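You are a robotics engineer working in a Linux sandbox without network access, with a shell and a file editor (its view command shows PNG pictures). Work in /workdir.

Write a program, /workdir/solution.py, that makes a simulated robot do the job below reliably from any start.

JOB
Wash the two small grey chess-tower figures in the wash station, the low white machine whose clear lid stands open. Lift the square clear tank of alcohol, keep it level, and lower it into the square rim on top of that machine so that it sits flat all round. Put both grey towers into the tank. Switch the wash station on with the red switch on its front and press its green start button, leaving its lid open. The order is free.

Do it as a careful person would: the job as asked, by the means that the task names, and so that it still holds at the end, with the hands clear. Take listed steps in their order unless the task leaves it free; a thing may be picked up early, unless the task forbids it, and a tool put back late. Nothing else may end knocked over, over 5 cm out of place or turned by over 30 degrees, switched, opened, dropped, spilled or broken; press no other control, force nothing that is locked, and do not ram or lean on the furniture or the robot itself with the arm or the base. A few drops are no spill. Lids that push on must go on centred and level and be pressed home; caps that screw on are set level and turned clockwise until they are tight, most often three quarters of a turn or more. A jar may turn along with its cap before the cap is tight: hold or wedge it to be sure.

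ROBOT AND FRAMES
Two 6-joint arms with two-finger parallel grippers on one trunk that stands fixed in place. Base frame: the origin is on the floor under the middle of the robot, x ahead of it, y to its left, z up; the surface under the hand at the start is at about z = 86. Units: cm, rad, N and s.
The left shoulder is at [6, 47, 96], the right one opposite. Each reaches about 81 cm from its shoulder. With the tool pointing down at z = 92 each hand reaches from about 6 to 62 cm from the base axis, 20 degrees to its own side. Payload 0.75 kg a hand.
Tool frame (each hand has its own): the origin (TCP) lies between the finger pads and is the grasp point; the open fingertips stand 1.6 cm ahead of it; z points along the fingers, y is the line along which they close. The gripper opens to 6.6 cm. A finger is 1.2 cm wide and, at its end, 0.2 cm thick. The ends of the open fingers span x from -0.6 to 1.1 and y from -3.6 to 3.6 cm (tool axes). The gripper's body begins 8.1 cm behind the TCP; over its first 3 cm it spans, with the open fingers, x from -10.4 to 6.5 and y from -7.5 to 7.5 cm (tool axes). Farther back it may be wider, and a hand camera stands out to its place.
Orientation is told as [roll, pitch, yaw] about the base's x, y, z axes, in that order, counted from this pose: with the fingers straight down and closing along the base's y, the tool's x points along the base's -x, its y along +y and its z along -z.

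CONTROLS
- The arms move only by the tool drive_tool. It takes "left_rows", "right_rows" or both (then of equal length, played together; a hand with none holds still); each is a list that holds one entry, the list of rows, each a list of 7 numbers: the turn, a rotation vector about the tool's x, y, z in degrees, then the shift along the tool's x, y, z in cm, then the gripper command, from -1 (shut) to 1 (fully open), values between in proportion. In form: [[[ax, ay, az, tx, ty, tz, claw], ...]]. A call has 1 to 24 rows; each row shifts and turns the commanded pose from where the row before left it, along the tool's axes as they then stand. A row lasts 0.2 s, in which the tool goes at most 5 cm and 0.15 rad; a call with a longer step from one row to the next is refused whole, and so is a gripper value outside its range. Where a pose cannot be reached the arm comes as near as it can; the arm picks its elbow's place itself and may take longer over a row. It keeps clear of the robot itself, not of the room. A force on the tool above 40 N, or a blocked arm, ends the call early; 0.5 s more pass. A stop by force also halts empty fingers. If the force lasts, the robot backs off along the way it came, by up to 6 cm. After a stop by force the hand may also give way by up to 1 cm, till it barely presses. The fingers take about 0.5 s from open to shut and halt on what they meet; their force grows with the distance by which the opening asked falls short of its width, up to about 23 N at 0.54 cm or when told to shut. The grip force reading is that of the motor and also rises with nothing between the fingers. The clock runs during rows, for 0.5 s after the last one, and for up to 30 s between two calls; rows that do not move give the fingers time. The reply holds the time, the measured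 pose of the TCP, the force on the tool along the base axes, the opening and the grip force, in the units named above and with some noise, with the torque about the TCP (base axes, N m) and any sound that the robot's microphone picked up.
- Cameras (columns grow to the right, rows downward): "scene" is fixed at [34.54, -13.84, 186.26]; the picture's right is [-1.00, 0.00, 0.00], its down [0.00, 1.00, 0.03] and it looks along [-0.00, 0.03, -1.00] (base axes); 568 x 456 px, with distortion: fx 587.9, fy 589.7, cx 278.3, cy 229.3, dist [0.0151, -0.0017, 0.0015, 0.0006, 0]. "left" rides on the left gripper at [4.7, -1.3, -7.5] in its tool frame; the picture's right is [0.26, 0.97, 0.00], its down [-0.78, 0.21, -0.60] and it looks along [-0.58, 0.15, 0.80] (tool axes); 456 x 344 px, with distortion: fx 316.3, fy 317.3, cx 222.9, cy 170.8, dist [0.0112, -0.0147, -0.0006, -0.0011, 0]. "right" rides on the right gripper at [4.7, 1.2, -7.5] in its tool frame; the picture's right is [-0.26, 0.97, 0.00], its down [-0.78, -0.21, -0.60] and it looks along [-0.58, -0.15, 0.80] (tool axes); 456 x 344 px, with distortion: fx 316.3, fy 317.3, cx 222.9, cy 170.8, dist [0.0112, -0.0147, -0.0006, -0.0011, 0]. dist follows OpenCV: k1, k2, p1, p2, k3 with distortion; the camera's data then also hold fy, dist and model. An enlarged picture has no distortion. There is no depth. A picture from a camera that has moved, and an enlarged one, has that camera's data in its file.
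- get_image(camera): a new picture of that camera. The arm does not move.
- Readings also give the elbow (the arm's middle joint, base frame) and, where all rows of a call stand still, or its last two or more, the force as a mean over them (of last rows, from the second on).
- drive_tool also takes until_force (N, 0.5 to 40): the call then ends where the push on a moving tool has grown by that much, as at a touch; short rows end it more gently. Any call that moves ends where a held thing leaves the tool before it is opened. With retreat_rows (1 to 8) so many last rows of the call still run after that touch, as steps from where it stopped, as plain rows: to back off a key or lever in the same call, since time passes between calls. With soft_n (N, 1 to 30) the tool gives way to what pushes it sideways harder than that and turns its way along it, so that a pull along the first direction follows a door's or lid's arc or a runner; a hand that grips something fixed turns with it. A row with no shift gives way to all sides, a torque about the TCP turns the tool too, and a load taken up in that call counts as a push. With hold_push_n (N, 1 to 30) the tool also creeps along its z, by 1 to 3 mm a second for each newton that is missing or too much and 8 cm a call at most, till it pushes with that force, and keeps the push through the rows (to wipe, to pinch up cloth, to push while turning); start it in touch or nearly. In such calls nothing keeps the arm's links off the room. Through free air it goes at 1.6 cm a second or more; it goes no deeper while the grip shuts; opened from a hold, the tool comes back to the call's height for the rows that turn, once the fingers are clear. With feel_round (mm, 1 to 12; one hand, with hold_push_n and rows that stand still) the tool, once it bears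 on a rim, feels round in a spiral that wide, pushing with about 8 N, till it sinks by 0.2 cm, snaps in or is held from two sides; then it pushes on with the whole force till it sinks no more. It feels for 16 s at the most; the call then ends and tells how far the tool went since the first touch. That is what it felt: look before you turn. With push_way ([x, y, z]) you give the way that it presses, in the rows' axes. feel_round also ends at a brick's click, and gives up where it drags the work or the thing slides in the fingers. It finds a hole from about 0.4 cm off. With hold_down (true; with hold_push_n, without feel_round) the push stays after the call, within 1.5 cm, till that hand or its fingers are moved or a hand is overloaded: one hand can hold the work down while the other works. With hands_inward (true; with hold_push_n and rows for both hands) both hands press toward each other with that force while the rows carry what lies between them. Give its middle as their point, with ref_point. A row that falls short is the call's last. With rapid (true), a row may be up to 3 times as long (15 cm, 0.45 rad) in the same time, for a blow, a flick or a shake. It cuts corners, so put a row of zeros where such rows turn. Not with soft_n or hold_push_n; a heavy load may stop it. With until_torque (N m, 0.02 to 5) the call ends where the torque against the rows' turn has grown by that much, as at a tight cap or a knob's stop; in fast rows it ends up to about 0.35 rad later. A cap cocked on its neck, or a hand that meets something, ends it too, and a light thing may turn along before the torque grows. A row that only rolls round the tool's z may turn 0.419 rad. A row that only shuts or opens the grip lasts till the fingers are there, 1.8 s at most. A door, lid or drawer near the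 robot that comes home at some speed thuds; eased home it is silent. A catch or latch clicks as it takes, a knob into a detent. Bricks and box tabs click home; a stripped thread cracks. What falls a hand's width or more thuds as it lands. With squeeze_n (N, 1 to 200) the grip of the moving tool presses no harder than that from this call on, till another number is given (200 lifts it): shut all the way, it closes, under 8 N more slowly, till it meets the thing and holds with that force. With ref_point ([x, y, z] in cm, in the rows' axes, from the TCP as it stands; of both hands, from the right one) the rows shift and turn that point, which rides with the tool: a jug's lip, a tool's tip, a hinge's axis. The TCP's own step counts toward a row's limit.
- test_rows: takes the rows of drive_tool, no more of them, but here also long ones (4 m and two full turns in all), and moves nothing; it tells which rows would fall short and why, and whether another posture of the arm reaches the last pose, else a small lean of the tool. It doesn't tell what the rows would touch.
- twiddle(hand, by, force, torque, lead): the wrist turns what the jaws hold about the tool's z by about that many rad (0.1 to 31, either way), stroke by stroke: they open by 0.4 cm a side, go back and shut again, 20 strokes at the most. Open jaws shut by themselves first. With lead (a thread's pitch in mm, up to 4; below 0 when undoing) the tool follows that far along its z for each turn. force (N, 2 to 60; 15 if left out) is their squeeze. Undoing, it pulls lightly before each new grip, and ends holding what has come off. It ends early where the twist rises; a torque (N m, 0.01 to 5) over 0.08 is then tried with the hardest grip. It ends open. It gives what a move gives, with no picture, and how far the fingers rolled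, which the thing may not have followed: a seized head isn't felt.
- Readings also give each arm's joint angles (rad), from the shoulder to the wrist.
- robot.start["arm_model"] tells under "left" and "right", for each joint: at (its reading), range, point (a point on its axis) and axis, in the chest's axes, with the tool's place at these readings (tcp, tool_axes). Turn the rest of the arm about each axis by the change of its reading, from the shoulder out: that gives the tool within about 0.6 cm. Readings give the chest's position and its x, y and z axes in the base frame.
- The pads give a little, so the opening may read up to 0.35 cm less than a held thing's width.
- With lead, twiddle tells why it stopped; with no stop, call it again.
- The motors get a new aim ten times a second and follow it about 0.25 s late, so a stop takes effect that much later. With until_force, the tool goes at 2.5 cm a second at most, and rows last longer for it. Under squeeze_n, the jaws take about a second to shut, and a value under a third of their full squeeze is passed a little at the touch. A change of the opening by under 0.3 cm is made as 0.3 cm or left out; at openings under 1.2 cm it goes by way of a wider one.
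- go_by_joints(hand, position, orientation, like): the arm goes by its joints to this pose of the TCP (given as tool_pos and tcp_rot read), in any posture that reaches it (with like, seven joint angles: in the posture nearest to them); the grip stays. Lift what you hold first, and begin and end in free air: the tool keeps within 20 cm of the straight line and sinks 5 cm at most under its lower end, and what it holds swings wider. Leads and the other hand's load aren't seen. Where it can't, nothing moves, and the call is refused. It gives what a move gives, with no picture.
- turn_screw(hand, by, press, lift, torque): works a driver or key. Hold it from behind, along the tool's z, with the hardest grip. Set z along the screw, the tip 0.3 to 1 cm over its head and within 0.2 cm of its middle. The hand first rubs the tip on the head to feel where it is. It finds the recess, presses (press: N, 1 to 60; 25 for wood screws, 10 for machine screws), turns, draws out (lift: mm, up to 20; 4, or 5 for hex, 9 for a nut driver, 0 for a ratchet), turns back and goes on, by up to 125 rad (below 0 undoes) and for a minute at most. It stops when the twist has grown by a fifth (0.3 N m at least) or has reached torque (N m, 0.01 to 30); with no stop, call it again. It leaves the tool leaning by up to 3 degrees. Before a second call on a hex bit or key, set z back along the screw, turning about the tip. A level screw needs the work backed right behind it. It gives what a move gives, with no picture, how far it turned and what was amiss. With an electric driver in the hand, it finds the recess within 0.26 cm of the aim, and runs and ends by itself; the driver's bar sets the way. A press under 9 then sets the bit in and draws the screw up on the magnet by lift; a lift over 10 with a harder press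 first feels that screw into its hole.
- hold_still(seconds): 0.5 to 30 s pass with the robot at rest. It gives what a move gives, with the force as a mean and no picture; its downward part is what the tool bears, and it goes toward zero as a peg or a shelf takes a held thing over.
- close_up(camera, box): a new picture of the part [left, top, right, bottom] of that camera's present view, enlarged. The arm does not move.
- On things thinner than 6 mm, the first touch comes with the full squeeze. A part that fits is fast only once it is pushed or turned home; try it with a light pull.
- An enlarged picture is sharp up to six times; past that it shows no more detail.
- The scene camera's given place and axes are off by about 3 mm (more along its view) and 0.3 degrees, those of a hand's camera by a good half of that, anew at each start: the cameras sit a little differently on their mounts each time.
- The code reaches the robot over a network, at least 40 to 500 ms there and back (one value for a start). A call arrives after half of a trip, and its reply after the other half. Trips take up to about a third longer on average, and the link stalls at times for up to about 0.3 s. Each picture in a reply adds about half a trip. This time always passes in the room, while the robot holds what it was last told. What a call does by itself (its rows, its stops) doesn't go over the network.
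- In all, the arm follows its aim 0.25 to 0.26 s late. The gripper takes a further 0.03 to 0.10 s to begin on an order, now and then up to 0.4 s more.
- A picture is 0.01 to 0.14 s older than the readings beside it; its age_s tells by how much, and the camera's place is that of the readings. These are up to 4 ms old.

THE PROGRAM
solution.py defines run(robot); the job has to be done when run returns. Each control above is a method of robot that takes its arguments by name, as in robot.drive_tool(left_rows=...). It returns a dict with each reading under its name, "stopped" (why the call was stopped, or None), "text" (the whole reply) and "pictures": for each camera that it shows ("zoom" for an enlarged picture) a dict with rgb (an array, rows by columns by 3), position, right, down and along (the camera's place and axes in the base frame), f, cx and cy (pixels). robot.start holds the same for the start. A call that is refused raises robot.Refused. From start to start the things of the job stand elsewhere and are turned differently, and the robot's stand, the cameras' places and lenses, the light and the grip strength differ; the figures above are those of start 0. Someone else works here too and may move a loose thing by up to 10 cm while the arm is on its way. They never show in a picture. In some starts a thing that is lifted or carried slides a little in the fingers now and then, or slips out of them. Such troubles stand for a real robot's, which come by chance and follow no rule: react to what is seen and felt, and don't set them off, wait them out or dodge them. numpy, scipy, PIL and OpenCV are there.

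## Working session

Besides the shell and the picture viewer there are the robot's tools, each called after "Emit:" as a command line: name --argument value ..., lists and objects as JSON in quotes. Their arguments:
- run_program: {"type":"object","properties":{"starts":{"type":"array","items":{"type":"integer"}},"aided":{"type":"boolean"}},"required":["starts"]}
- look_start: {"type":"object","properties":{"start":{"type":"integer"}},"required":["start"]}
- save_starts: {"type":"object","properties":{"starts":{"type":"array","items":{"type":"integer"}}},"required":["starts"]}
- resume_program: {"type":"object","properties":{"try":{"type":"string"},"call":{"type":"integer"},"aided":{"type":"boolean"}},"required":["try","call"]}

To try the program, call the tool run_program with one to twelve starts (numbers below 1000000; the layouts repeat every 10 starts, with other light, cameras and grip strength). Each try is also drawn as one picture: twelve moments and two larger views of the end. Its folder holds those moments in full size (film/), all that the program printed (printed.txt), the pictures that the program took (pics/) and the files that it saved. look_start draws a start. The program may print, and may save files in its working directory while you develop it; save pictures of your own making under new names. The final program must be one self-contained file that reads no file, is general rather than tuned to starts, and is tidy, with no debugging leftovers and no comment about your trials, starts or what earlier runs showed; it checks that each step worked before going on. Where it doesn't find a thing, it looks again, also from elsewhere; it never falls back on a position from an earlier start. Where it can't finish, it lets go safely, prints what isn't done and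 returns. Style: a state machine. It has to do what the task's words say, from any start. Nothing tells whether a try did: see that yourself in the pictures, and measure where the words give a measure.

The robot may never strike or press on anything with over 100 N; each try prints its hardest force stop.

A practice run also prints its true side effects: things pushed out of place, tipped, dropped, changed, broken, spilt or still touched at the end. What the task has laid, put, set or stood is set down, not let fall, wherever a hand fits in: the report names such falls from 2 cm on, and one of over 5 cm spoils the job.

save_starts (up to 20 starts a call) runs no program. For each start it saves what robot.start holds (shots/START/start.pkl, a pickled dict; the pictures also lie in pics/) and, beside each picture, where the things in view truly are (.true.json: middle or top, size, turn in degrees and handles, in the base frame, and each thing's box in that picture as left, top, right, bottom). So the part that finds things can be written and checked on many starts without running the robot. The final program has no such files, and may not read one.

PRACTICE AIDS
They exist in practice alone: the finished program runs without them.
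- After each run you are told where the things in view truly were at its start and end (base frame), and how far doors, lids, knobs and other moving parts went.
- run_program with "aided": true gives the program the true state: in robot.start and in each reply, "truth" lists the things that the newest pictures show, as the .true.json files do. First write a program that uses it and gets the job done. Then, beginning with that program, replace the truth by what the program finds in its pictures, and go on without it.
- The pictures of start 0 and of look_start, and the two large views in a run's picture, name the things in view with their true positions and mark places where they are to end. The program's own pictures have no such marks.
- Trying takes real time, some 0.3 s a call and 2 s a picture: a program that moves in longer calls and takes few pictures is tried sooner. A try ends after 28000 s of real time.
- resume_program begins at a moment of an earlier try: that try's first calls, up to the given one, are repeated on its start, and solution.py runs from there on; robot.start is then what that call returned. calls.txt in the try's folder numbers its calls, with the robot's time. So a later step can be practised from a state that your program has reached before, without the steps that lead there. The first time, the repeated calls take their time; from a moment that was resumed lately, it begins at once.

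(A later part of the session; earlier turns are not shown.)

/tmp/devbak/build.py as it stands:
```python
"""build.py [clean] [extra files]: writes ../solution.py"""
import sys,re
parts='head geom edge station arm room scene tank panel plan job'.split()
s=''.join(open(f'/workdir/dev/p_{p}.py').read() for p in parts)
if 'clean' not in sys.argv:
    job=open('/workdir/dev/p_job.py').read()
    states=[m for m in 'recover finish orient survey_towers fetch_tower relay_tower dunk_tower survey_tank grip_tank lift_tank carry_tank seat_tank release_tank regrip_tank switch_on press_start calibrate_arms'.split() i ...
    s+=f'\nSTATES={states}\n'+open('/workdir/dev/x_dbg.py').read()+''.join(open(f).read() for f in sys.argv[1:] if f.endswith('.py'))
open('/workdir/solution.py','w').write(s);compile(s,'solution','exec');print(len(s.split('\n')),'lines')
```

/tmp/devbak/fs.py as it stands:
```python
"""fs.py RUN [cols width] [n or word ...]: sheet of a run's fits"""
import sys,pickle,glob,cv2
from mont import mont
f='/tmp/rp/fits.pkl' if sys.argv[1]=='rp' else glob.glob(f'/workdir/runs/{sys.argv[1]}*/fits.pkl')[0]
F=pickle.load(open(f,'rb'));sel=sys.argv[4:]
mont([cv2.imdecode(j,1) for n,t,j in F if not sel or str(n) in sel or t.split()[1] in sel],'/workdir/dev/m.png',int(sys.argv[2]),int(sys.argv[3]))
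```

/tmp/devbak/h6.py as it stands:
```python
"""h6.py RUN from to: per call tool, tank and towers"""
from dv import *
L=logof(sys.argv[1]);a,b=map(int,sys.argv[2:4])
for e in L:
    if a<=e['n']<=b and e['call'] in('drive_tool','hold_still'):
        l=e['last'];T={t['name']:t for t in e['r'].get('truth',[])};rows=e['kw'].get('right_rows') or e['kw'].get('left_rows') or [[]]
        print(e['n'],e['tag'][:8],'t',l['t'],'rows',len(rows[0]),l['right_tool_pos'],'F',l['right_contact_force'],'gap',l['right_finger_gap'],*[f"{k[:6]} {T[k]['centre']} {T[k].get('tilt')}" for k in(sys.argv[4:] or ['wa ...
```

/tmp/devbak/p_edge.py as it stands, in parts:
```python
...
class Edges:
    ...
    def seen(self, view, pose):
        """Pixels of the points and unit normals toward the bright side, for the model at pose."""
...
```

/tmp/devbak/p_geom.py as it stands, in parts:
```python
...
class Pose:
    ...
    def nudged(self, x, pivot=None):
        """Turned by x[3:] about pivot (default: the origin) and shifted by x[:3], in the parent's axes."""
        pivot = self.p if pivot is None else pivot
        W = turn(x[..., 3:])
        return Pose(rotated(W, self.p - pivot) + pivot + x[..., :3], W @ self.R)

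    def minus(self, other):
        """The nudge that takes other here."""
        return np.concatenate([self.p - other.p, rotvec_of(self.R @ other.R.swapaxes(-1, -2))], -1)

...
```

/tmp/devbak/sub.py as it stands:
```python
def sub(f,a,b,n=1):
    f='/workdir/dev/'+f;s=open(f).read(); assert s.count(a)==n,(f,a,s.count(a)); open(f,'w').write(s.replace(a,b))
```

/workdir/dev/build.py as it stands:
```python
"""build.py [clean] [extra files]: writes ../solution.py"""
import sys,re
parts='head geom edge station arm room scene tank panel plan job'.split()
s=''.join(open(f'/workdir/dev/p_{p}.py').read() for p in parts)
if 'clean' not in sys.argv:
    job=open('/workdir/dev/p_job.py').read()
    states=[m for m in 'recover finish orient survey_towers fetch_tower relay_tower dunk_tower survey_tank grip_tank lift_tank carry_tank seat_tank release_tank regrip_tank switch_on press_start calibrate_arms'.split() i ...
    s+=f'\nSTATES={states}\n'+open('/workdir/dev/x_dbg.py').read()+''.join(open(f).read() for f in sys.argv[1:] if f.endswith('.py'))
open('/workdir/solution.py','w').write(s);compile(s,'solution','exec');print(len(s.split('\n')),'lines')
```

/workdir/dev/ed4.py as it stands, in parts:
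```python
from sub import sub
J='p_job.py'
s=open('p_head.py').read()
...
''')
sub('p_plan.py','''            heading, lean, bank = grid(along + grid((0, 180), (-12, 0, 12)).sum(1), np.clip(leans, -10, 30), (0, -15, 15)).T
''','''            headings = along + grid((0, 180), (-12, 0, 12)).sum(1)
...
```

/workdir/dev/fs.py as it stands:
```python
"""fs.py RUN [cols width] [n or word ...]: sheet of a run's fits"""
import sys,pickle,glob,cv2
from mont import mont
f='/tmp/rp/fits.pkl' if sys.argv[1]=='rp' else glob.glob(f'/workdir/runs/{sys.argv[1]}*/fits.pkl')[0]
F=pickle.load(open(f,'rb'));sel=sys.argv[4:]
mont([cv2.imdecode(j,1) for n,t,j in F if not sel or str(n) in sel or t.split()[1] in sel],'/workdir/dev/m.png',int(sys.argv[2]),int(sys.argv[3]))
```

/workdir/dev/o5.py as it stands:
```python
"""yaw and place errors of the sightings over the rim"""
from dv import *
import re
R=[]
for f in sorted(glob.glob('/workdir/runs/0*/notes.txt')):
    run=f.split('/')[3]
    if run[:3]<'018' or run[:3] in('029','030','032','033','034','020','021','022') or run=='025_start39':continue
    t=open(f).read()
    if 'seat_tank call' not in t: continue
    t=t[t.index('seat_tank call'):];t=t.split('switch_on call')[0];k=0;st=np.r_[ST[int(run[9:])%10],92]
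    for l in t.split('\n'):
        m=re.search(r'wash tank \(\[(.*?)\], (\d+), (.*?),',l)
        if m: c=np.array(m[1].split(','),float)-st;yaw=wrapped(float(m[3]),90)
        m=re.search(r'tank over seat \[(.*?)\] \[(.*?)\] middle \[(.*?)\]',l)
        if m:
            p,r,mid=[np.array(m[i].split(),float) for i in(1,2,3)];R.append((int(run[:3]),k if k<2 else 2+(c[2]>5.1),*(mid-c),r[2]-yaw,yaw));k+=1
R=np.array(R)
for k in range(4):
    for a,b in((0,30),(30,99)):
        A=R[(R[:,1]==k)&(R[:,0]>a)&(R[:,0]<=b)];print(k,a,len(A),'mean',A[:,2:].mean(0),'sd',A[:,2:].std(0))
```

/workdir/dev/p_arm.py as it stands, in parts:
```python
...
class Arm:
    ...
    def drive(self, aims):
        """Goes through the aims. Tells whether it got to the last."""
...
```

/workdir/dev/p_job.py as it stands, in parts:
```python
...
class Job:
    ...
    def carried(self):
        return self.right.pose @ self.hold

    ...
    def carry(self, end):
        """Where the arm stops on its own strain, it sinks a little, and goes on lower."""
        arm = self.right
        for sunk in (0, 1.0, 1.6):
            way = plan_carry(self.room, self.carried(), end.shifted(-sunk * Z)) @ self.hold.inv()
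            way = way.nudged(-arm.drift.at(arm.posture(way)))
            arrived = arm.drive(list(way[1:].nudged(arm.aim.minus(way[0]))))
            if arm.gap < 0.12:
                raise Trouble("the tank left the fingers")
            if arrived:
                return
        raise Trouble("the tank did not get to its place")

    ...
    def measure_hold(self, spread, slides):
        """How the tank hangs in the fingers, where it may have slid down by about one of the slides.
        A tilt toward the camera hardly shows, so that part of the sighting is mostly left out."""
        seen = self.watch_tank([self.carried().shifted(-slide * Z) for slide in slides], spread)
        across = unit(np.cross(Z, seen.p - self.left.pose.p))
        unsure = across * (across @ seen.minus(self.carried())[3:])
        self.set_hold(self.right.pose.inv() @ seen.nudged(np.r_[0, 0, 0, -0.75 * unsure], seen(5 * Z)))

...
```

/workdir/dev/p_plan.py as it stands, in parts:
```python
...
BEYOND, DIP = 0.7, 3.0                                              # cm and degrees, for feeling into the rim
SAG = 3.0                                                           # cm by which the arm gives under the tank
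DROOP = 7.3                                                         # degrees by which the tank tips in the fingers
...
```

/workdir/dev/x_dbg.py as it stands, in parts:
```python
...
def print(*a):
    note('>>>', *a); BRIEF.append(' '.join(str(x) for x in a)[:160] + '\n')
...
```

```bash
cd /workdir/dev; cat >> o5.py <<'E'
for k in range(2):
    A=R[R[:,1]==k];seen=A[:,5]+A[:,6];true=A[:,6]
    print(k,'true on seen',np.polyfit(seen,true,1),'corr',np.corrcoef(seen,true)[0,1]);print(np.c_[A[:,0],seen,true][A[:,0]>30].T)
E
python o5.py | tail -8; cat n3.py | head -50; python fs.py 036_start100 3 450 over_rim
```

```text
0 true on seen [ 0.38 -0.52] corr 0.4497982342768511
[[31.  31.  31.  31.  35.  35.  35.  35.  35.  35.  36.  36.  36.  36.  36.  36.  36.  36. ]
 [ 0.8  0.5  1.1 -0.6  0.7  2.5 -1.4 -0.3 -0.7  2.6  2.5  0.6  1.2 -0.7 -1.   1.3 -0.3 -0.3]
 [-1.   0.  -1.   0.  -1.   2.  -1.   0.  -1.   0.  -1.  -1.  -2.  -2.  -1.   0.   0.  -1. ]]
1 true on seen [ 0.29 -0.75] corr 0.19909134338960224
[[31.  31.  31.  31.  35.  35.  35.  35.  35.  35.  36.  36.  36.  36.  36.  36.  36.  36. ]
 [-0.4  1.1  0.6 -0.1  0.5  1.3 -1.4 -0.7  1.4  1.2  1.2  0.3 -1.   0.5 -0.3  0.2  0.6  1.5]
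 [-1.   0.  -2.   0.  -1.   0.  -1.   0.   0.  -3.  -2.  -2.  -3.  -1.   0.  -2.   0.   0. ]]
from n2 import *
def sights(view,guess):
    light = np.log(blurred(view.rgb.mean(2), 0.6) + 8)
    colour, unlike = np.dstack([blurred(light, 0.6), 1.5 * warmth(view, 1.0)]), unlike_tank(view, guess)
    rough = [Sight(view, unlike, tank_uprights, 0.5), Sight(view, unlike, far_liquid_edges, 0.5, on_liquid)]
    fine = [Sight(view, light, tank_feet, 0.025), Sight(view, colour, tank_uprights, 0.05),
            Sight(view, colour, far_liquid_edges, 0.05, on_liquid)]
    return rough,fine,light
def wide(one,gs,spread):
    best = max((one(guess, spread) for guess in gs), key=lambda fit: fit.hit.sum())
    return best
RE=(12, 8, 6, 4, 3, 3)
def narrow(v,gs,spread):
    return wide(lambda g,s:fit_tank_over_rim(v,g,s),gs,spread)
def direct(v,gs,spread):
    def one(g,s):
        rough,fine,light=sights(v,g)
        return max([best_fit(rough,fine,g,s,g(5*Z),(12,7,4),RE,.92,2),Fit(fine,g,g,2*s,g(5*Z),RE)],key=lambda f:f.hit.sum())
    return wide(one,gs,spread)
def feet(v,gs,spread):
    def one(g,s):
        rough,fine,light=sights(v,g)
        return best_fit(rough+[Sight(v,light,tank_feet,.2)],fine,g,s,g(5*Z),(12,7,4),RE,.92,2)
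    return wide(one,gs,spread)
def both(v,gs,spread):
    def one(g,s):
        rough,fine,light=sights(v,g)
        return max([best_fit(rough+[Sight(v,light,tank_feet,.2)],fine,g,s,g(5*Z),(12,7,4),RE,.92,2),Fit(fine,g,g,2*s,g(5*Z),RE)],key=lambda f:f.hit.sum())
    return wide(one,gs,spread)
def each(v,gs,spread):
    def one(g,s):
        rough,fine,light=sights(v,g)
        return max([best_fit([rough[0],cue],fine,g,s,g(5*Z),(12,7,4),RE,.92,2) for cue in (rough[1],Sight(v,light,tank_feet,.2))],key=lambda f:f.hit.sum())
    return wide(one,gs,spread)
def each2(v,gs,spread):
    def one(g,s):
        rough,fine,light=sights(v,g);ft=Sight(v,light,tank_feet,.2)
        return max([best_fit([rough[0],*cue],fine,g,s,g(5*Z),(12,7,4),RE,.92,2) for cue in ([rough[1],ft],[ft])],key=lambda f:f.hit.sum())
    return wide(one,gs,spread)
KS=[k for k,c in enumerate(SET) if kind(c)!='loose' and c['name'][:3]!='022']
if __name__=='__main__':
  for n in sys.argv[1:]:
    for bad in(1,): report(globals()[n],bad,KS)
    report(globals()[n],0,[k for k in range(len(SET)) if k not in KS or SET[k]['name'][:3]=='031'])Traceback (most recent call last):
  File "/workdir/dev/fs.py", line 6, in <module>
    mont([cv2.imdecode(j,1) for n,t,j in F if not sel or str(n) in sel or t.split()[1] in sel],'/workdir/dev/m.png',int(sys.argv[2]),int(sys.argv[3]))
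    ~~~~^^^^^^^^^^^^^^^^^^^^^^^^^^^^^^^^^^^^^^^^^^^^^^^^^^^^^^^^^^^^^^^^^^^^^^^^^^^^^^^^^^^^^^^^^^^^^^^^^^^^^^^^^^^^^^^^^^^^^^^^^^^^^^^^^^^^^^^^^^^^^^
  File "/workdir/dev/mont.py", line 5, in mont
    H=max(i.shape[0] for i in ims);W=max(i.shape[1] for i in ims)
ValueError: max() iterable argument is empty
```

```bash
cd /workdir/dev; python - <<'E'
from sub import sub
sub('p_job.py','''        A tilt toward the camera hardly shows, so that part of the sighting is mostly left out."""''','''        A tilt toward the camera and a turn about the upright show poorly, so they are mostly left out."""''')
sub('p_job.py','''        unsure = across * (across @ seen.minus(self.carried())[3:])
''','''        unsure = sum(axis * (axis @ seen.minus(self.carried())[3:]) for axis in (across, Z))
''')
sub('p_job.py','''        """Where the arm stops on its own strain, it sinks a little, and goes on lower."""
        arm = self.right
''','''        """Where the arm stops on its own strain, the command loses its lead on the sag; it is made up on the way."""
        arm = self.right
''')
sub('p_job.py','''            arrived = arm.drive(list(way[1:].nudged(arm.aim.minus(way[0]))))
''','''            leads = np.tile(arm.aim.minus(way[0]), (len(way.p) - 1, 1))
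            leads[:, 2] += max(LEAST_SAG - leads[0, 2], 0) * np.minimum(np.arange(1, len(leads) + 1) / 5, 1)
            arrived = arm.drive(list(way[1:].nudged(leads)))
''')
sub('p_plan.py','''SAG = 3.0                                                           # cm by which the arm gives under the tank''','''SAG, LEAST_SAG = 3.0, 2.3                                           # cm by which the arm gives under the tank''')
E
grep -h -B1 "^carry_tank" ../runs/03[156]*/notes.txt | grep reach | sed 's/.*lag/lag/' | cut -c1-70; grep -h -A12 "^seat_tank" ../runs/03[156]*/notes.txt | grep -m20 reach | sed 's/.*lag/lag/' | cut -c1-70 | head -0; python h6.py 036_start112 88 100 | cut -c1-140
```

```text
lag [-0.   0.3 -2.5] F [2.5, 1.8, -20.1] gap 0.4 slack 10 clear 5.7
lag [-0.1  0.5 -2. ] F [2.4, 3.4, -20.0] gap 0.38 slack 13 clear 5.3
lag [-0.1  0.3 -2.1] F [1.2, 1.4, -22.0] gap 0.39 slack 13 clear 4.9
lag [-0.1  0.2 -2.2] F [1.2, 1.4, -21.4] gap 0.39 slack 13 clear 4.8
lag [ 0.2  0.5 -2.4] F [0.7, 1.5, -20.3] gap 0.4 slack 12 clear 5.2
lag [ 0.   0.2 -2.6] F [2.3, 1.1, -20.5] gap 0.38 slack 12 clear 4.7
lag [-0.   0.1 -2. ] F [1.6, 1.1, -21.6] gap 0.37 slack 12 clear 1.6
lag [-0.   0.2 -2.6] F [1.4, 1.9, -21.0] gap 0.38 slack 11 clear 5.4
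lag [ 0.   0.3 -2.6] F [3.3, 2.3, -21.1] gap 0.42 slack 12 clear 4.6
lag [ 0.   0.4 -2.3] F [1.4, 1.6, -20.8] gap 0.38 slack 13 clear 5.2
lag [-0.1  0.3 -2.6] F [1.8, 1.4, -20.4] gap 0.38 slack 14 clear 5.2
lag [ 0.1  0.4 -2.9] F [4.0, 1.7, -20.7] gap 0.39 slack 12 clear 4.7
lag [-0.2  0.4 -2.6] F [2.3, 3.3, -20.5] gap 0.38 slack 12 clear 4.9
lag [-0.  -0.  -0.1] F [-6.7, -4.4, -9.4] gap 0.37 slack 9 clear 4.7
lag [-0.3  0.4 -3. ] F [2.3, 0.9, -22.2] gap 0.4 slack 12 clear 4.9
lag [-0.1  0.2 -2.6] F [2.9, 1.2, -20.0] gap 0.39 slack 12 clear 5.2
lag [-0.1  0.4 -3. ] F [1.5, 1.7, -21.9] gap 0.38 slack 12 clear 5.1
lag [-0.1  0.3 -2.2] F [2.2, 1.0, -22.5] gap 0.4 slack 13 clear 4.5
lag [-0.2  0.2 -2.4] F [2.8, 3.1, -19.4] gap 0.4 slack 13 clear 5.5
88 carry_ta t 188.7 rows 12 [43.81, -9.74, 102.98] F [-21.3, -14.5, -19.0] gap 0.4 wash t [50.2, -8.9, 102.2] 5
91 seat_tan t 193.9 rows 8 [44.88, -8.55, 100.44] F [-19.3, -16.8, -15.0] gap 0.4 wash t [51.3, -7.6, 99.6] 4
94 seat_tan t 198.3 rows 11 [45.19, -8.01, 99.09] F [8.7, 6.0, 6.6] gap 0.4 wash t [51.6, -7.1, 98.4] 6
95 seat_tan t 201.1 rows 10 [44.32, -8.99, 98.71] F [21.1, 18.7, -3.0] gap 0.4 wash t [50.7, -8.1, 98.2] 8
96 seat_tan t 204.8 rows 14 [44.59, -9.04, 98.46] F [-13.4, -10.1, -0.4] gap 0.3 wash t [50.8, -8.0, 97.0] 0
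99 release_ t 207.6 rows 3 [44.45, -9.13, 97.73] F [-11.2, -8.4, -1.6] gap 2.81 wash t [50.8, -8.0, 97.0] 0
100 release_ t 210.1 rows 8 [44.24, -12.9, 103.85] F [0.2, 1.2, -8.4] gap 2.81 wash t [50.8, -8.0, 97.0] 0
```

```bash
cd /workdir/dev; python build.py
```

```text
1955 lines
```

Emit:
run_program --starts '[106,116,126,136,100,149,159,141]' --aided true

```text
start 106: the program ran to its end; ended at 401 s after 166 calls; force stops 0; side effects: none; picture: runs/037_start106/film.png
truly, at the start (base frame, cm): wash tank middle [52.0, -34.0, 91.0], turned 180.0 degrees; wash station tank seat top [56.0, -13.0, 92.0], turned -90.0 degrees; sticky tower figure middle [42.4, 5.2, 88.6], turned 39.0 degrees; washed tower figure middle [56.3, 3.9, 88.6], turned 32.0 degrees; wash station power switch middle [44.4, -4.6, 89.1], slid to 0.0 (shut 0.0, open 1.4); wash station start button middle [44.8, -20.9, 89.1], slid to -0.0 (shut 0.0, open 0.3); resin printer power switch middle [44.1, -47.1, 89.1], slid to 0.0 (shut 0.0, open 1.4); uv chamber lid middle [54.9, 25.0, 101.7], turned to -0.0 degrees (shut 0.0, open 92.0); resin printer lid middle [55.9, -55.5, 108.3], turned to -0.0 degrees (shut 0.0, open 92.0); wash station middle [56.0, -13.0, 89.6], turned -90.0 degrees; model car body middle [41.0, 70.0, 88.0], turned -90.0 degrees; uv chamber middle [55.0, 25.0, 96.0], turned -90.0 degrees; uv chamber start button middle [44.1, 16.6, 89.1], slid to -0.0 (shut 0.0, open 0.3); model car body middle [52.0, 70.0, 88.0], turned -90.0 degrees
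truly, at the end (base frame, cm): wash tank middle [55.8, -13.2, 97.0], turned -90.0 degrees; sticky tower figure middle [55.2, -11.4, 97.2], turned 54.0 degrees; washed tower figure middle [55.7, -15.2, 97.2], turned -13.0 degrees; wash station power switch middle [44.4, -6.0, 89.1], slid to 1.4 (shut 0.0, open 1.4); wash station start button middle [44.8, -20.9, 89.1], slid to -0.0 (shut 0.0, open 0.3); resin printer power switch middle [44.1, -47.1, 89.1], slid to 0.0 (shut 0.0, open 1.4); uv chamber lid middle [54.9, 25.0, 101.7], turned to -0.0 degrees (shut 0.0, open 92.0); uv chamber start button middle [44.1, 16.6, 89.1], slid to -0.0 (shut 0.0, open 0.3); resin printer lid middle [55.9, -55.5, 108.3], turned to -0.0 degrees (shut 0.0, open 92.0); uv chamber middle [55.0, 25.0, 96.0], turned -90.0 degrees
truly, parts that move: wash station power switch slides from 0 (shut) to 14 (open) mm: 0 at the start, 0 to 14 on the way, 14 at the end; wash station start button slides from 0 (shut) to 3 (open) mm: -0 at the start, -0 to 3 on the way, -0 at the end; resin printer power switch slides from 0 (shut) to 14 (open) mm: 0 at the start, 0 to 0 on the way, 0 at the end; uv chamber lid turns from 0 (shut) to 92 (open) degrees: -0 at the start, -0 to -0 on the way, -0 at the end; resin printer lid turns from 0 (shut) to 92 (open) degrees: -0 at the start, -0 to -0 on the way, -0 at the end; uv chamber start button slides from 0 (shut) to 3 (open) mm: -0 at the start, -0 to -0 on the way, -0 at the end; wash station lid turns from 0 (shut) to 92 (open) degrees: 92 at the start, 92 to 92 on the way, 92 at the end; resin printer print button slides from 0 (shut) to 3 (open) mm: -0 at the start, -0 to -0 on the way, -0 at the end
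The job is done.
t 400.9 calls 166 pics 54 cpu 90

start 116: the program ran to its end; ended at 313 s after 162 calls; force stops 0; side effects: none; picture: runs/037_start116/film.png
truly, at the start (base frame, cm): wash tank middle [52.0, -34.0, 91.0], turned -180.0 degrees; wash station tank seat top [56.0, -13.0, 92.0], turned -90.0 degrees; sticky tower figure middle [42.4, 5.2, 88.6], turned 40.0 degrees; washed tower figure middle [56.3, 3.9, 88.6], turned 32.0 degrees; wash station power switch middle [44.4, -4.6, 89.1], slid to 0.0 (shut 0.0, open 1.4); wash station start button middle [44.8, -20.9, 89.1], slid to -0.0 (shut 0.0, open 0.3); uv chamber power switch middle [43.6, 33.9, 89.1], slid to 0.0 (shut 0.0, open 1.4); uv chamber lid middle [54.8, 25.0, 101.7], turned to -0.0 degrees (shut 0.0, open 92.0); model car body middle [41.0, 70.0, 88.0], turned -90.0 degrees; wash station middle [56.0, -13.0, 89.6], turned -90.0 degrees; resin printer power switch middle [44.1, -47.1, 89.1], slid to 0.0 (shut 0.0, open 1.4); uv chamber middle [55.0, 25.0, 96.0], turned -90.0 degrees; uv chamber start button middle [44.1, 16.6, 89.1], slid to -0.0 (shut 0.0, open 0.3); model car body middle [52.0, 70.0, 88.0], turned -90.0 degrees; resin printer lid middle [55.9, -55.5, 108.3], turned to -0.0 degrees (shut 0.0, open 92.0)
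truly, at the end (base frame, cm): wash tank middle [55.8, -13.2, 97.0], turned -90.0 degrees; sticky tower figure middle [56.1, -11.0, 97.2], turned 50.0 degrees; washed tower figure middle [55.8, -15.6, 97.2], turned 68.0 degrees; wash station power switch middle [44.4, -6.0, 89.1], slid to 1.4 (shut 0.0, open 1.4); wash station start button middle [44.8, -20.9, 89.1], slid to -0.0 (shut 0.0, open 0.3); uv chamber power switch middle [43.6, 33.9, 89.1], slid to 0.0 (shut 0.0, open 1.4); resin printer power switch middle [44.1, -47.1, 89.1], slid to 0.0 (shut 0.0, open 1.4); uv chamber lid middle [54.8, 25.0, 101.7], turned to -0.0 degrees (shut 0.0, open 92.0); uv chamber start button middle [44.1, 16.6, 89.1], slid to -0.0 (shut 0.0, open 0.3); resin printer lid middle [55.9, -55.5, 108.3], turned to -0.0 degrees (shut 0.0, open 92.0); uv chamber middle [55.0, 25.0, 96.0], turned -90.0 degrees
truly, parts that move: wash station power switch slides from 0 (shut) to 14 (open) mm: 0 at the start, 0 to 14 on the way, 14 at the end; wash station start button slides from 0 (shut) to 3 (open) mm: -0 at the start, -0 to 3 on the way, -0 at the end; uv chamber power switch slides from 0 (shut) to 14 (open) mm: 0 at the start, 0 to 0 on the way, 0 at the end; uv chamber lid turns from 0 (shut) to 92 (open) degrees: -0 at the start, -0 to -0 on the way, -0 at the end; resin printer power switch slides from 0 (shut) to 14 (open) mm: 0 at the start, 0 to 0 on the way, 0 at the end; uv chamber start button slides from 0 (shut) to 3 (open) mm: -0 at the start, -0 to -0 on the way, -0 at the end; resin printer lid turns from 0 (shut) to 92 (open) degrees: -0 at the start, -0 to -0 on the way, -0 at the end; wash station lid turns from 0 (shut) to 92 (open) degrees: 92 at the start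, 92 to 92 on the way, 92 at the end
The job is done.
t 313.4 calls 162 pics 49 cpu 69

start 126: the program ran to its end; ended at 338 s after 173 calls; force stops 0; side effects: none; picture: runs/037_start126/film.png
truly, at the start (base frame, cm): wash tank middle [52.0, -34.0, 91.0], turned 180.0 degrees; wash station tank seat top [56.0, -13.0, 92.0], turned -90.0 degrees; sticky tower figure middle [42.4, 5.2, 88.6], turned 39.0 degrees; washed tower figure middle [56.3, 3.9, 88.6], turned 32.0 degrees; wash station power switch middle [44.4, -4.6, 89.1], slid to 0.0 (shut 0.0, open 1.4); wash station start button middle [44.8, -20.9, 89.1], slid to -0.0 (shut 0.0, open 0.3); uv chamber power switch middle [43.7, 33.9, 89.1], slid to 0.0 (shut 0.0, open 1.4); resin printer power switch middle [44.1, -47.1, 89.1], slid to 0.0 (shut 0.0, open 1.4); uv chamber lid middle [54.9, 25.0, 101.7], turned to -0.0 degrees (shut 0.0, open 92.0); resin printer lid middle [55.9, -55.5, 108.3], turned to -0.0 degrees (shut 0.0, open 92.0); wash station middle [56.0, -13.0, 89.6], turned -90.0 degrees; model car body middle [41.0, 70.0, 88.0], turned -90.0 degrees; uv chamber middle [55.0, 25.0, 96.0], turned -90.0 degrees; uv chamber start button middle [44.1, 16.6, 89.1], slid to -0.0 (shut 0.0, open 0.3); model car body middle [52.0, 70.0, 88.0], turned -90.0 degrees
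truly, at the end (base frame, cm): wash tank middle [55.8, -13.2, 97.0], turned -90.0 degrees; sticky tower figure middle [55.7, -11.4, 97.2], turned 64.0 degrees; washed tower figure middle [55.9, -15.7, 97.2], turned 73.0 degrees; wash station power switch middle [44.4, -6.0, 89.1], slid to 1.4 (shut 0.0, open 1.4); wash station start button middle [44.8, -20.9, 89.1], slid to -0.0 (shut 0.0, open 0.3); uv chamber power switch middle [43.7, 33.9, 89.1], slid to 0.0 (shut 0.0, open 1.4); resin printer power switch middle [44.1, -47.1, 89.1], slid to 0.0 (shut 0.0, open 1.4); uv chamber lid middle [54.9, 25.0, 101.7], turned to -0.0 degrees (shut 0.0, open 92.0); uv chamber start button middle [44.1, 16.6, 89.1], slid to -0.0 (shut 0.0, open 0.3); resin printer lid middle [55.9, -55.5, 108.3], turned to -0.0 degrees (shut 0.0, open 92.0); uv chamber middle [55.0, 25.0, 96.0], turned -90.0 degrees
truly, parts that move: wash station power switch slides from 0 (shut) to 14 (open) mm: 0 at the start, 0 to 14 on the way, 14 at the end; wash station start button slides from 0 (shut) to 3 (open) mm: -0 at the start, -0 to 3 on the way, -0 at the end; uv chamber power switch slides from 0 (shut) to 14 (open) mm: 0 at the start, 0 to 0 on the way, 0 at the end; resin printer power switch slides from 0 (shut) to 14 (open) mm: 0 at the start, 0 to 0 on the way, 0 at the end; uv chamber lid turns from 0 (shut) to 92 (open) degrees: -0 at the start, -0 to -0 on the way, -0 at the end; resin printer lid turns from 0 (shut) to 92 (open) degrees: -0 at the start, -0 to -0 on the way, -0 at the end; uv chamber start button slides from 0 (shut) to 3 (open) mm: -0 at the start, -0 to -0 on the way, -0 at the end; wash station lid turns from 0 (shut) to 92 (open) degrees: 92 at the start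, 92 to 92 on the way, 92 at the end
fetch_tower: the tower is not where it was
The job is done.
t 337.9 calls 173 pics 55 cpu 70

start 136: the program ran to its end; ended at 327 s after 164 calls; force stops 0; side effects: none; picture: runs/037_start136/film.png
truly, at the start (base frame, cm): wash tank middle [52.0, -34.0, 91.0], turned -180.0 degrees; wash station tank seat top [56.0, -13.0, 92.0], turned -90.0 degrees; sticky tower figure middle [42.4, 5.2, 88.6], turned 40.0 degrees; washed tower figure middle [56.3, 3.9, 88.6], turned 32.0 degrees; wash station power switch middle [44.4, -4.6, 89.1], slid to 0.0 (shut 0.0, open 1.4); wash station start button middle [44.8, -20.9, 89.1], slid to -0.0 (shut 0.0, open 0.3); uv chamber lid middle [54.8, 25.0, 101.7], turned to -0.0 degrees (shut 0.0, open 92.0); model car body middle [41.0, 70.0, 88.0], turned -90.0 degrees; wash station middle [56.0, -13.0, 89.6], turned -90.0 degrees; resin printer power switch middle [44.1, -47.1, 89.1], slid to 0.0 (shut 0.0, open 1.4); uv chamber middle [55.0, 25.0, 96.0], turned -90.0 degrees; uv chamber start button middle [44.1, 16.6, 89.1], slid to -0.0 (shut 0.0, open 0.3); model car body middle [52.0, 70.0, 88.0], turned -90.0 degrees; resin printer lid middle [55.9, -55.5, 108.3], turned to -0.0 degrees (shut 0.0, open 92.0)
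truly, at the end (base frame, cm): wash tank middle [55.8, -13.2, 97.0], turned -90.0 degrees; sticky tower figure middle [55.7, -11.2, 97.2], turned 46.0 degrees; washed tower figure middle [56.1, -15.7, 97.2], turned -10.0 degrees; wash station power switch middle [44.4, -6.0, 89.1], slid to 1.4 (shut 0.0, open 1.4); wash station start button middle [44.8, -20.9, 89.1], slid to -0.0 (shut 0.0, open 0.3); resin printer power switch middle [44.1, -47.1, 89.1], slid to 0.0 (shut 0.0, open 1.4); uv chamber lid middle [54.8, 25.0, 101.7], turned to -0.0 degrees (shut 0.0, open 92.0); uv chamber start button middle [44.1, 16.6, 89.1], slid to -0.0 (shut 0.0, open 0.3); resin printer lid middle [55.9, -55.5, 108.3], turned to -0.0 degrees (shut 0.0, open 92.0); uv chamber middle [55.0, 25.0, 96.0], turned -90.0 degrees
truly, parts that move: wash station power switch slides from 0 (shut) to 14 (open) mm: 0 at the start, 0 to 14 on the way, 14 at the end; wash station start button slides from 0 (shut) to 3 (open) mm: -0 at the start, -0 to 3 on the way, -0 at the end; uv chamber lid turns from 0 (shut) to 92 (open) degrees: -0 at the start, -0 to -0 on the way, -0 at the end; resin printer power switch slides from 0 (shut) to 14 (open) mm: 0 at the start, 0 to 0 on the way, 0 at the end; uv chamber start button slides from 0 (shut) to 3 (open) mm: -0 at the start, -0 to -0 on the way, -0 at the end; resin printer lid turns from 0 (shut) to 92 (open) degrees: -0 at the start, -0 to -0 on the way, -0 at the end; wash station lid turns from 0 (shut) to 92 (open) degrees: 92 at the start, 92 to 92 on the way, 92 at the end; resin printer print button slides from 0 (shut) to 3 (open) mm: -0 at the start, -0 to -0 on the way, -0 at the end
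The job is done.
t 326.5 calls 164 pics 49 cpu 61

start 100: the program ran to its end; ended at 299 s after 164 calls; force stops 0; side effects: none; picture: runs/037_start100/film.png
truly, at the start (base frame, cm): wash tank middle [47.0, -29.0, 91.0], turned 180.0 degrees; wash station tank seat top [51.0, -8.0, 92.0], turned -90.0 degrees; sticky tower figure middle [32.7, 16.0, 88.6], turned 27.0 degrees; washed tower figure middle [37.3, 6.9, 88.6], turned -24.0 degrees; wash station power switch middle [39.4, 0.4, 89.1], slid to 0.0 (shut 0.0, open 1.4); wash station start button middle [39.8, -15.9, 89.1], slid to -0.0 (shut 0.0, open 0.3); uv chamber power switch middle [38.7, 38.9, 89.1], slid to 0.0 (shut 0.0, open 1.4); uv chamber lid middle [49.9, 30.0, 101.7], turned to -0.0 degrees (shut 0.0, open 92.0); resin printer power switch middle [39.1, -42.1, 89.1], slid to 0.0 (shut 0.0, open 1.4); wash station middle [51.0, -8.0, 89.6], turned -90.0 degrees; uv chamber middle [50.0, 30.0, 96.0], turned -90.0 degrees; resin printer lid middle [50.9, -50.5, 108.3], turned to -0.0 degrees (shut 0.0, open 92.0); uv chamber start button middle [39.1, 21.6, 89.1], slid to -0.0 (shut 0.0, open 0.3); model car body middle [36.0, 75.0, 88.0], turned -90.0 degrees; model car body middle [47.0, 75.0, 88.0], turned -90.0 degrees; wash station lid middle [68.8, -8.0, 102.9], turned to 92.0 degrees (shut 0.0, open 92.0)
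truly, at the end (base frame, cm): wash tank middle [50.8, -8.2, 97.0], turned -90.0 degrees; sticky tower figure middle [50.6, -11.1, 97.2], turned 40.0 degrees; washed tower figure middle [50.3, -6.4, 97.2], turned 35.0 degrees; wash station power switch middle [39.4, -1.0, 89.1], slid to 1.4 (shut 0.0, open 1.4); wash station start button middle [39.8, -15.9, 89.1], slid to -0.0 (shut 0.0, open 0.3); uv chamber power switch middle [38.7, 38.9, 89.1], slid to 0.0 (shut 0.0, open 1.4); resin printer power switch middle [39.1, -42.1, 89.1], slid to 0.0 (shut 0.0, open 1.4); uv chamber lid middle [49.9, 30.0, 101.7], turned to -0.0 degrees (shut 0.0, open 92.0); uv chamber start button middle [39.1, 21.6, 89.1], slid to -0.0 (shut 0.0, open 0.3); resin printer lid middle [50.9, -50.5, 108.3], turned to -0.0 degrees (shut 0.0, open 92.0); uv chamber middle [50.0, 30.0, 96.0], turned -90.0 degrees; resin printer middle [51.0, -55.0, 101.0], turned -90.0 degrees; resin printer print button middle [39.6, -67.4, 89.1], slid to -0.0 (shut 0.0, open 0.3)
truly, parts that move: wash station power switch slides from 0 (shut) to 14 (open) mm: 0 at the start, 0 to 14 on the way, 14 at the end; wash station start button slides from 0 (shut) to 3 (open) mm: -0 at the start, -0 to 2.9 on the way, -0 at the end; uv chamber power switch slides from 0 (shut) to 14 (open) mm: 0 at the start, 0 to 0 on the way, 0 at the end; uv chamber lid turns from 0 (shut) to 92 (open) degrees: -0 at the start, -0 to -0 on the way, -0 at the end; resin printer power switch slides from 0 (shut) to 14 (open) mm: 0 at the start, 0 to 0 on the way, 0 at the end; resin printer lid turns from 0 (shut) to 92 (open) degrees: -0 at the start, -0 to -0 on the way, -0 at the end; uv chamber start button slides from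 0 (shut) to 3 (open) mm: -0 at the start, -0 to -0 on the way, -0 at the end; wash station lid turns from 0 (shut) to 92 (open) degrees: 92 at the start, 92 to 92 on the way, 92 at the end
The job is done.
t 298.6 calls 164 pics 49 cpu 79

start 149: the program ran to its end; ended at 333 s after 171 calls; force stops 0; side effects: none; picture: runs/037_start149/film.png
truly, at the start (base frame, cm): wash tank middle [47.0, -34.0, 91.0], turned 180.0 degrees; wash station tank seat top [51.0, -13.0, 92.0], turned -90.0 degrees; sticky tower figure middle [44.7, 10.4, 88.6], turned 75.0 degrees; washed tower figure middle [51.5, 2.5, 88.6], turned -69.0 degrees; wash station power switch middle [39.4, -4.6, 89.1], slid to 0.0 (shut 0.0, open 1.4); wash station start button middle [39.8, -20.9, 89.1], slid to -0.0 (shut 0.0, open 0.3); uv chamber power switch middle [38.7, 33.9, 89.1], slid to 0.0 (shut 0.0, open 1.4); uv chamber lid middle [49.9, 25.0, 101.7], turned to -0.0 degrees (shut 0.0, open 92.0); model car body middle [36.0, 70.0, 88.0], turned -90.0 degrees; wash station middle [51.0, -13.0, 89.6], turned -90.0 degrees; uv chamber middle [50.0, 25.0, 96.0], turned -90.0 degrees; model car body middle [47.0, 70.0, 88.0], turned -90.0 degrees; resin printer lid middle [50.9, -55.5, 108.3], turned to -0.0 degrees (shut 0.0, open 92.0); uv chamber start button middle [39.1, 16.6, 89.1], slid to -0.0 (shut 0.0, open 0.3)
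truly, at the end (base frame, cm): wash tank middle [50.8, -13.2, 97.0], turned -90.0 degrees; sticky tower figure middle [50.8, -16.0, 97.2], turned -8.0 degrees; washed tower figure middle [50.9, -11.4, 97.2], turned -90.0 degrees; wash station power switch middle [39.4, -6.0, 89.1], slid to 1.4 (shut 0.0, open 1.4); wash station start button middle [39.8, -20.9, 89.1], slid to -0.0 (shut 0.0, open 0.3); uv chamber power switch middle [38.7, 33.9, 89.1], slid to 0.0 (shut 0.0, open 1.4); resin printer power switch middle [39.1, -47.1, 89.1], slid to 0.0 (shut 0.0, open 1.4); uv chamber lid middle [49.9, 25.0, 101.7], turned to -0.0 degrees (shut 0.0, open 92.0); uv chamber start button middle [39.1, 16.6, 89.1], slid to -0.0 (shut 0.0, open 0.3); resin printer lid middle [50.9, -55.5, 108.3], turned to -0.0 degrees (shut 0.0, open 92.0); uv chamber middle [50.0, 25.0, 96.0], turned -90.0 degrees; resin printer middle [51.0, -60.0, 101.0], turned -90.0 degrees; model car body middle [36.0, 70.0, 88.0], turned -90.0 degrees
truly, parts that move: wash station power switch slides from 0 (shut) to 14 (open) mm: 0 at the start, 0 to 14 on the way, 14 at the end; wash station start button slides from 0 (shut) to 3 (open) mm: -0 at the start, -0 to 2.6 on the way, -0 at the end; uv chamber power switch slides from 0 (shut) to 14 (open) mm: 0 at the start, 0 to 0 on the way, 0 at the end; uv chamber lid turns from 0 (shut) to 92 (open) degrees: -0 at the start, -0 to -0 on the way, -0 at the end; resin printer lid turns from 0 (shut) to 92 (open) degrees: -0 at the start, -0 to -0 on the way, -0 at the end; uv chamber start button slides from 0 (shut) to 3 (open) mm: -0 at the start, -0 to -0 on the way, -0 at the end; resin printer power switch slides from 0 (shut) to 14 (open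) mm: 0 at the start, 0 to 0 on the way, 0 at the end; wash station lid turns from 0 (shut) to 92 (open) degrees: 92 at the start, 92 to 92 on the way, 92 at the end
The job is done.
t 332.5 calls 171 pics 49 cpu 70

start 159: the program ran to its end; ended at 381 s after 199 calls; force stops 0; side effects: none; picture: runs/037_start159/film.png
truly, at the start (base frame, cm): wash tank middle [47.0, -34.0, 91.0], turned 180.0 degrees; wash station tank seat top [51.0, -13.0, 92.0], turned -90.0 degrees; sticky tower figure middle [44.7, 10.4, 88.6], turned 75.0 degrees; washed tower figure middle [51.5, 2.5, 88.6], turned -69.0 degrees; wash station power switch middle [39.4, -4.6, 89.1], slid to 0.0 (shut 0.0, open 1.4); wash station start button middle [39.8, -20.9, 89.1], slid to -0.0 (shut 0.0, open 0.3); uv chamber power switch middle [38.7, 33.9, 89.1], slid to 0.0 (shut 0.0, open 1.4); uv chamber lid middle [49.9, 25.0, 101.7], turned to -0.0 degrees (shut 0.0, open 92.0); resin printer power switch middle [39.1, -47.1, 89.1], slid to 0.0 (shut 0.0, open 1.4); resin printer lid middle [50.9, -55.5, 108.3], turned to -0.0 degrees (shut 0.0, open 92.0); wash station middle [51.0, -13.0, 89.6], turned -90.0 degrees; model car body middle [36.0, 70.0, 88.0], turned -90.0 degrees; uv chamber middle [50.0, 25.0, 96.0], turned -90.0 degrees; model car body middle [47.0, 70.0, 88.0], turned -90.0 degrees; uv chamber start button middle [39.1, 16.6, 89.1], slid to -0.0 (shut 0.0, open 0.3); wash station lid middle [68.8, -13.0, 102.9], turned to 92.0 degrees (shut 0.0, open 92.0)
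truly, at the end (base frame, cm): wash tank middle [50.8, -13.0, 97.0], turned -90.0 degrees; sticky tower figure middle [50.8, -15.8, 97.2], turned -106.0 degrees; washed tower figure middle [51.0, -10.9, 97.2], turned -86.0 degrees; wash station power switch middle [39.4, -6.0, 89.1], slid to 1.4 (shut 0.0, open 1.4); wash station start button middle [39.8, -20.9, 89.1], slid to -0.0 (shut 0.0, open 0.3); uv chamber power switch middle [38.7, 33.9, 89.1], slid to 0.0 (shut 0.0, open 1.4); resin printer power switch middle [39.1, -47.1, 89.1], slid to 0.0 (shut 0.0, open 1.4); uv chamber lid middle [49.9, 25.0, 101.7], turned to -0.0 degrees (shut 0.0, open 92.0); uv chamber start button middle [39.1, 16.6, 89.1], slid to -0.0 (shut 0.0, open 0.3); resin printer lid middle [50.9, -55.5, 108.3], turned to -0.0 degrees (shut 0.0, open 92.0); uv chamber middle [50.0, 25.0, 96.0], turned -90.0 degrees; resin printer middle [51.0, -60.0, 101.0], turned -90.0 degrees; model car body middle [36.0, 70.0, 88.0], turned -90.0 degrees
truly, parts that move: wash station power switch slides from 0 (shut) to 14 (open) mm: 0 at the start, 0 to 14 on the way, 14 at the end; wash station start button slides from 0 (shut) to 3 (open) mm: -0 at the start, -0 to 3 on the way, -0 at the end; uv chamber power switch slides from 0 (shut) to 14 (open) mm: 0 at the start, 0 to 0 on the way, 0 at the end; uv chamber lid turns from 0 (shut) to 92 (open) degrees: -0 at the start, -0 to -0 on the way, -0 at the end; resin printer power switch slides from 0 (shut) to 14 (open) mm: 0 at the start, 0 to 0 on the way, 0 at the end; resin printer lid turns from 0 (shut) to 92 (open) degrees: -0 at the start, -0 to -0 on the way, -0 at the end; uv chamber start button slides from 0 (shut) to 3 (open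) mm: -0 at the start, -0 to -0 on the way, -0 at the end; wash station lid turns from 0 (shut) to 92 (open) degrees: 92 at the start, 92 to 92 on the way, 92 at the end
fetch_tower: the tower is not in the fingers
The job is done.
t 380.5 calls 199 pics 62 cpu 109

start 141: the program ran to its end; ended at 288 s after 148 calls; force stops 0; side effects: none; picture: runs/037_start141/film.png
truly, at the start (base frame, cm): wash tank middle [47.0, -29.0, 91.0], turned -180.0 degrees; wash station tank seat top [51.0, -8.0, 92.0], turned -90.0 degrees; sticky tower figure middle [34.6, 5.7, 88.6], turned 50.0 degrees; washed tower figure middle [48.7, 15.4, 88.6], turned 1.0 degrees; wash station power switch middle [39.4, 0.4, 89.1], slid to 0.0 (shut 0.0, open 1.4); wash station start button middle [39.8, -15.9, 89.1], slid to -0.0 (shut 0.0, open 0.3); uv chamber power switch middle [38.6, 38.9, 89.1], slid to 0.0 (shut 0.0, open 1.4); uv chamber lid middle [49.8, 30.0, 101.7], turned to -0.0 degrees (shut 0.0, open 92.0); wash station middle [51.0, -8.0, 89.6], turned -90.0 degrees; resin printer power switch middle [39.1, -42.1, 89.1], slid to 0.0 (shut 0.0, open 1.4); uv chamber middle [50.0, 30.0, 96.0], turned -90.0 degrees; resin printer lid middle [50.9, -50.5, 108.3], turned to -0.0 degrees (shut 0.0, open 92.0); model car body middle [36.0, 75.0, 88.0], turned -90.0 degrees; wash station lid middle [68.8, -8.0, 102.9], turned to 92.0 degrees (shut 0.0, open 92.0); model car body middle [47.0, 75.0, 88.0], turned -90.0 degrees
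truly, at the end (base frame, cm): wash tank middle [50.8, -8.2, 97.0], turned -90.0 degrees; sticky tower figure middle [50.8, -5.9, 97.2], turned 78.0 degrees; washed tower figure middle [51.0, -11.2, 97.2], turned 158.0 degrees; wash station power switch middle [39.4, -1.0, 89.1], slid to 1.4 (shut 0.0, open 1.4); wash station start button middle [39.8, -15.9, 89.1], slid to -0.0 (shut 0.0, open 0.3); resin printer power switch middle [39.1, -42.1, 89.1], slid to 0.0 (shut 0.0, open 1.4); uv chamber lid middle [49.8, 30.0, 101.7], turned to -0.0 degrees (shut 0.0, open 92.0); uv chamber start button middle [39.1, 21.6, 89.1], slid to -0.0 (shut 0.0, open 0.3); resin printer lid middle [50.9, -50.5, 108.3], turned to -0.0 degrees (shut 0.0, open 92.0); uv chamber middle [50.0, 30.0, 96.0], turned -90.0 degrees; resin printer middle [51.0, -55.0, 101.0], turned -90.0 degrees
truly, parts that move: wash station power switch slides from 0 (shut) to 14 (open) mm: 0 at the start, 0 to 14 on the way, 14 at the end; wash station start button slides from 0 (shut) to 3 (open) mm: -0 at the start, -0 to 3 on the way, -0 at the end; uv chamber power switch slides from 0 (shut) to 14 (open) mm: 0 at the start, 0 to 0 on the way, 0 at the end; uv chamber lid turns from 0 (shut) to 92 (open) degrees: -0 at the start, -0 to -0 on the way, -0 at the end; resin printer power switch slides from 0 (shut) to 14 (open) mm: 0 at the start, 0 to 0 on the way, 0 at the end; resin printer lid turns from 0 (shut) to 92 (open) degrees: -0 at the start, -0 to -0 on the way, -0 at the end; wash station lid turns from 0 (shut) to 92 (open) degrees: 92 at the start, 92 to 92 on the way, 92 at the end; uv chamber start button slides from 0 (shut) to 3 (open) mm: -0 at the start, -0 to -0 on the way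, -0 at the end
The job is done.
t 288.3 calls 148 pics 48 cpu 78
```

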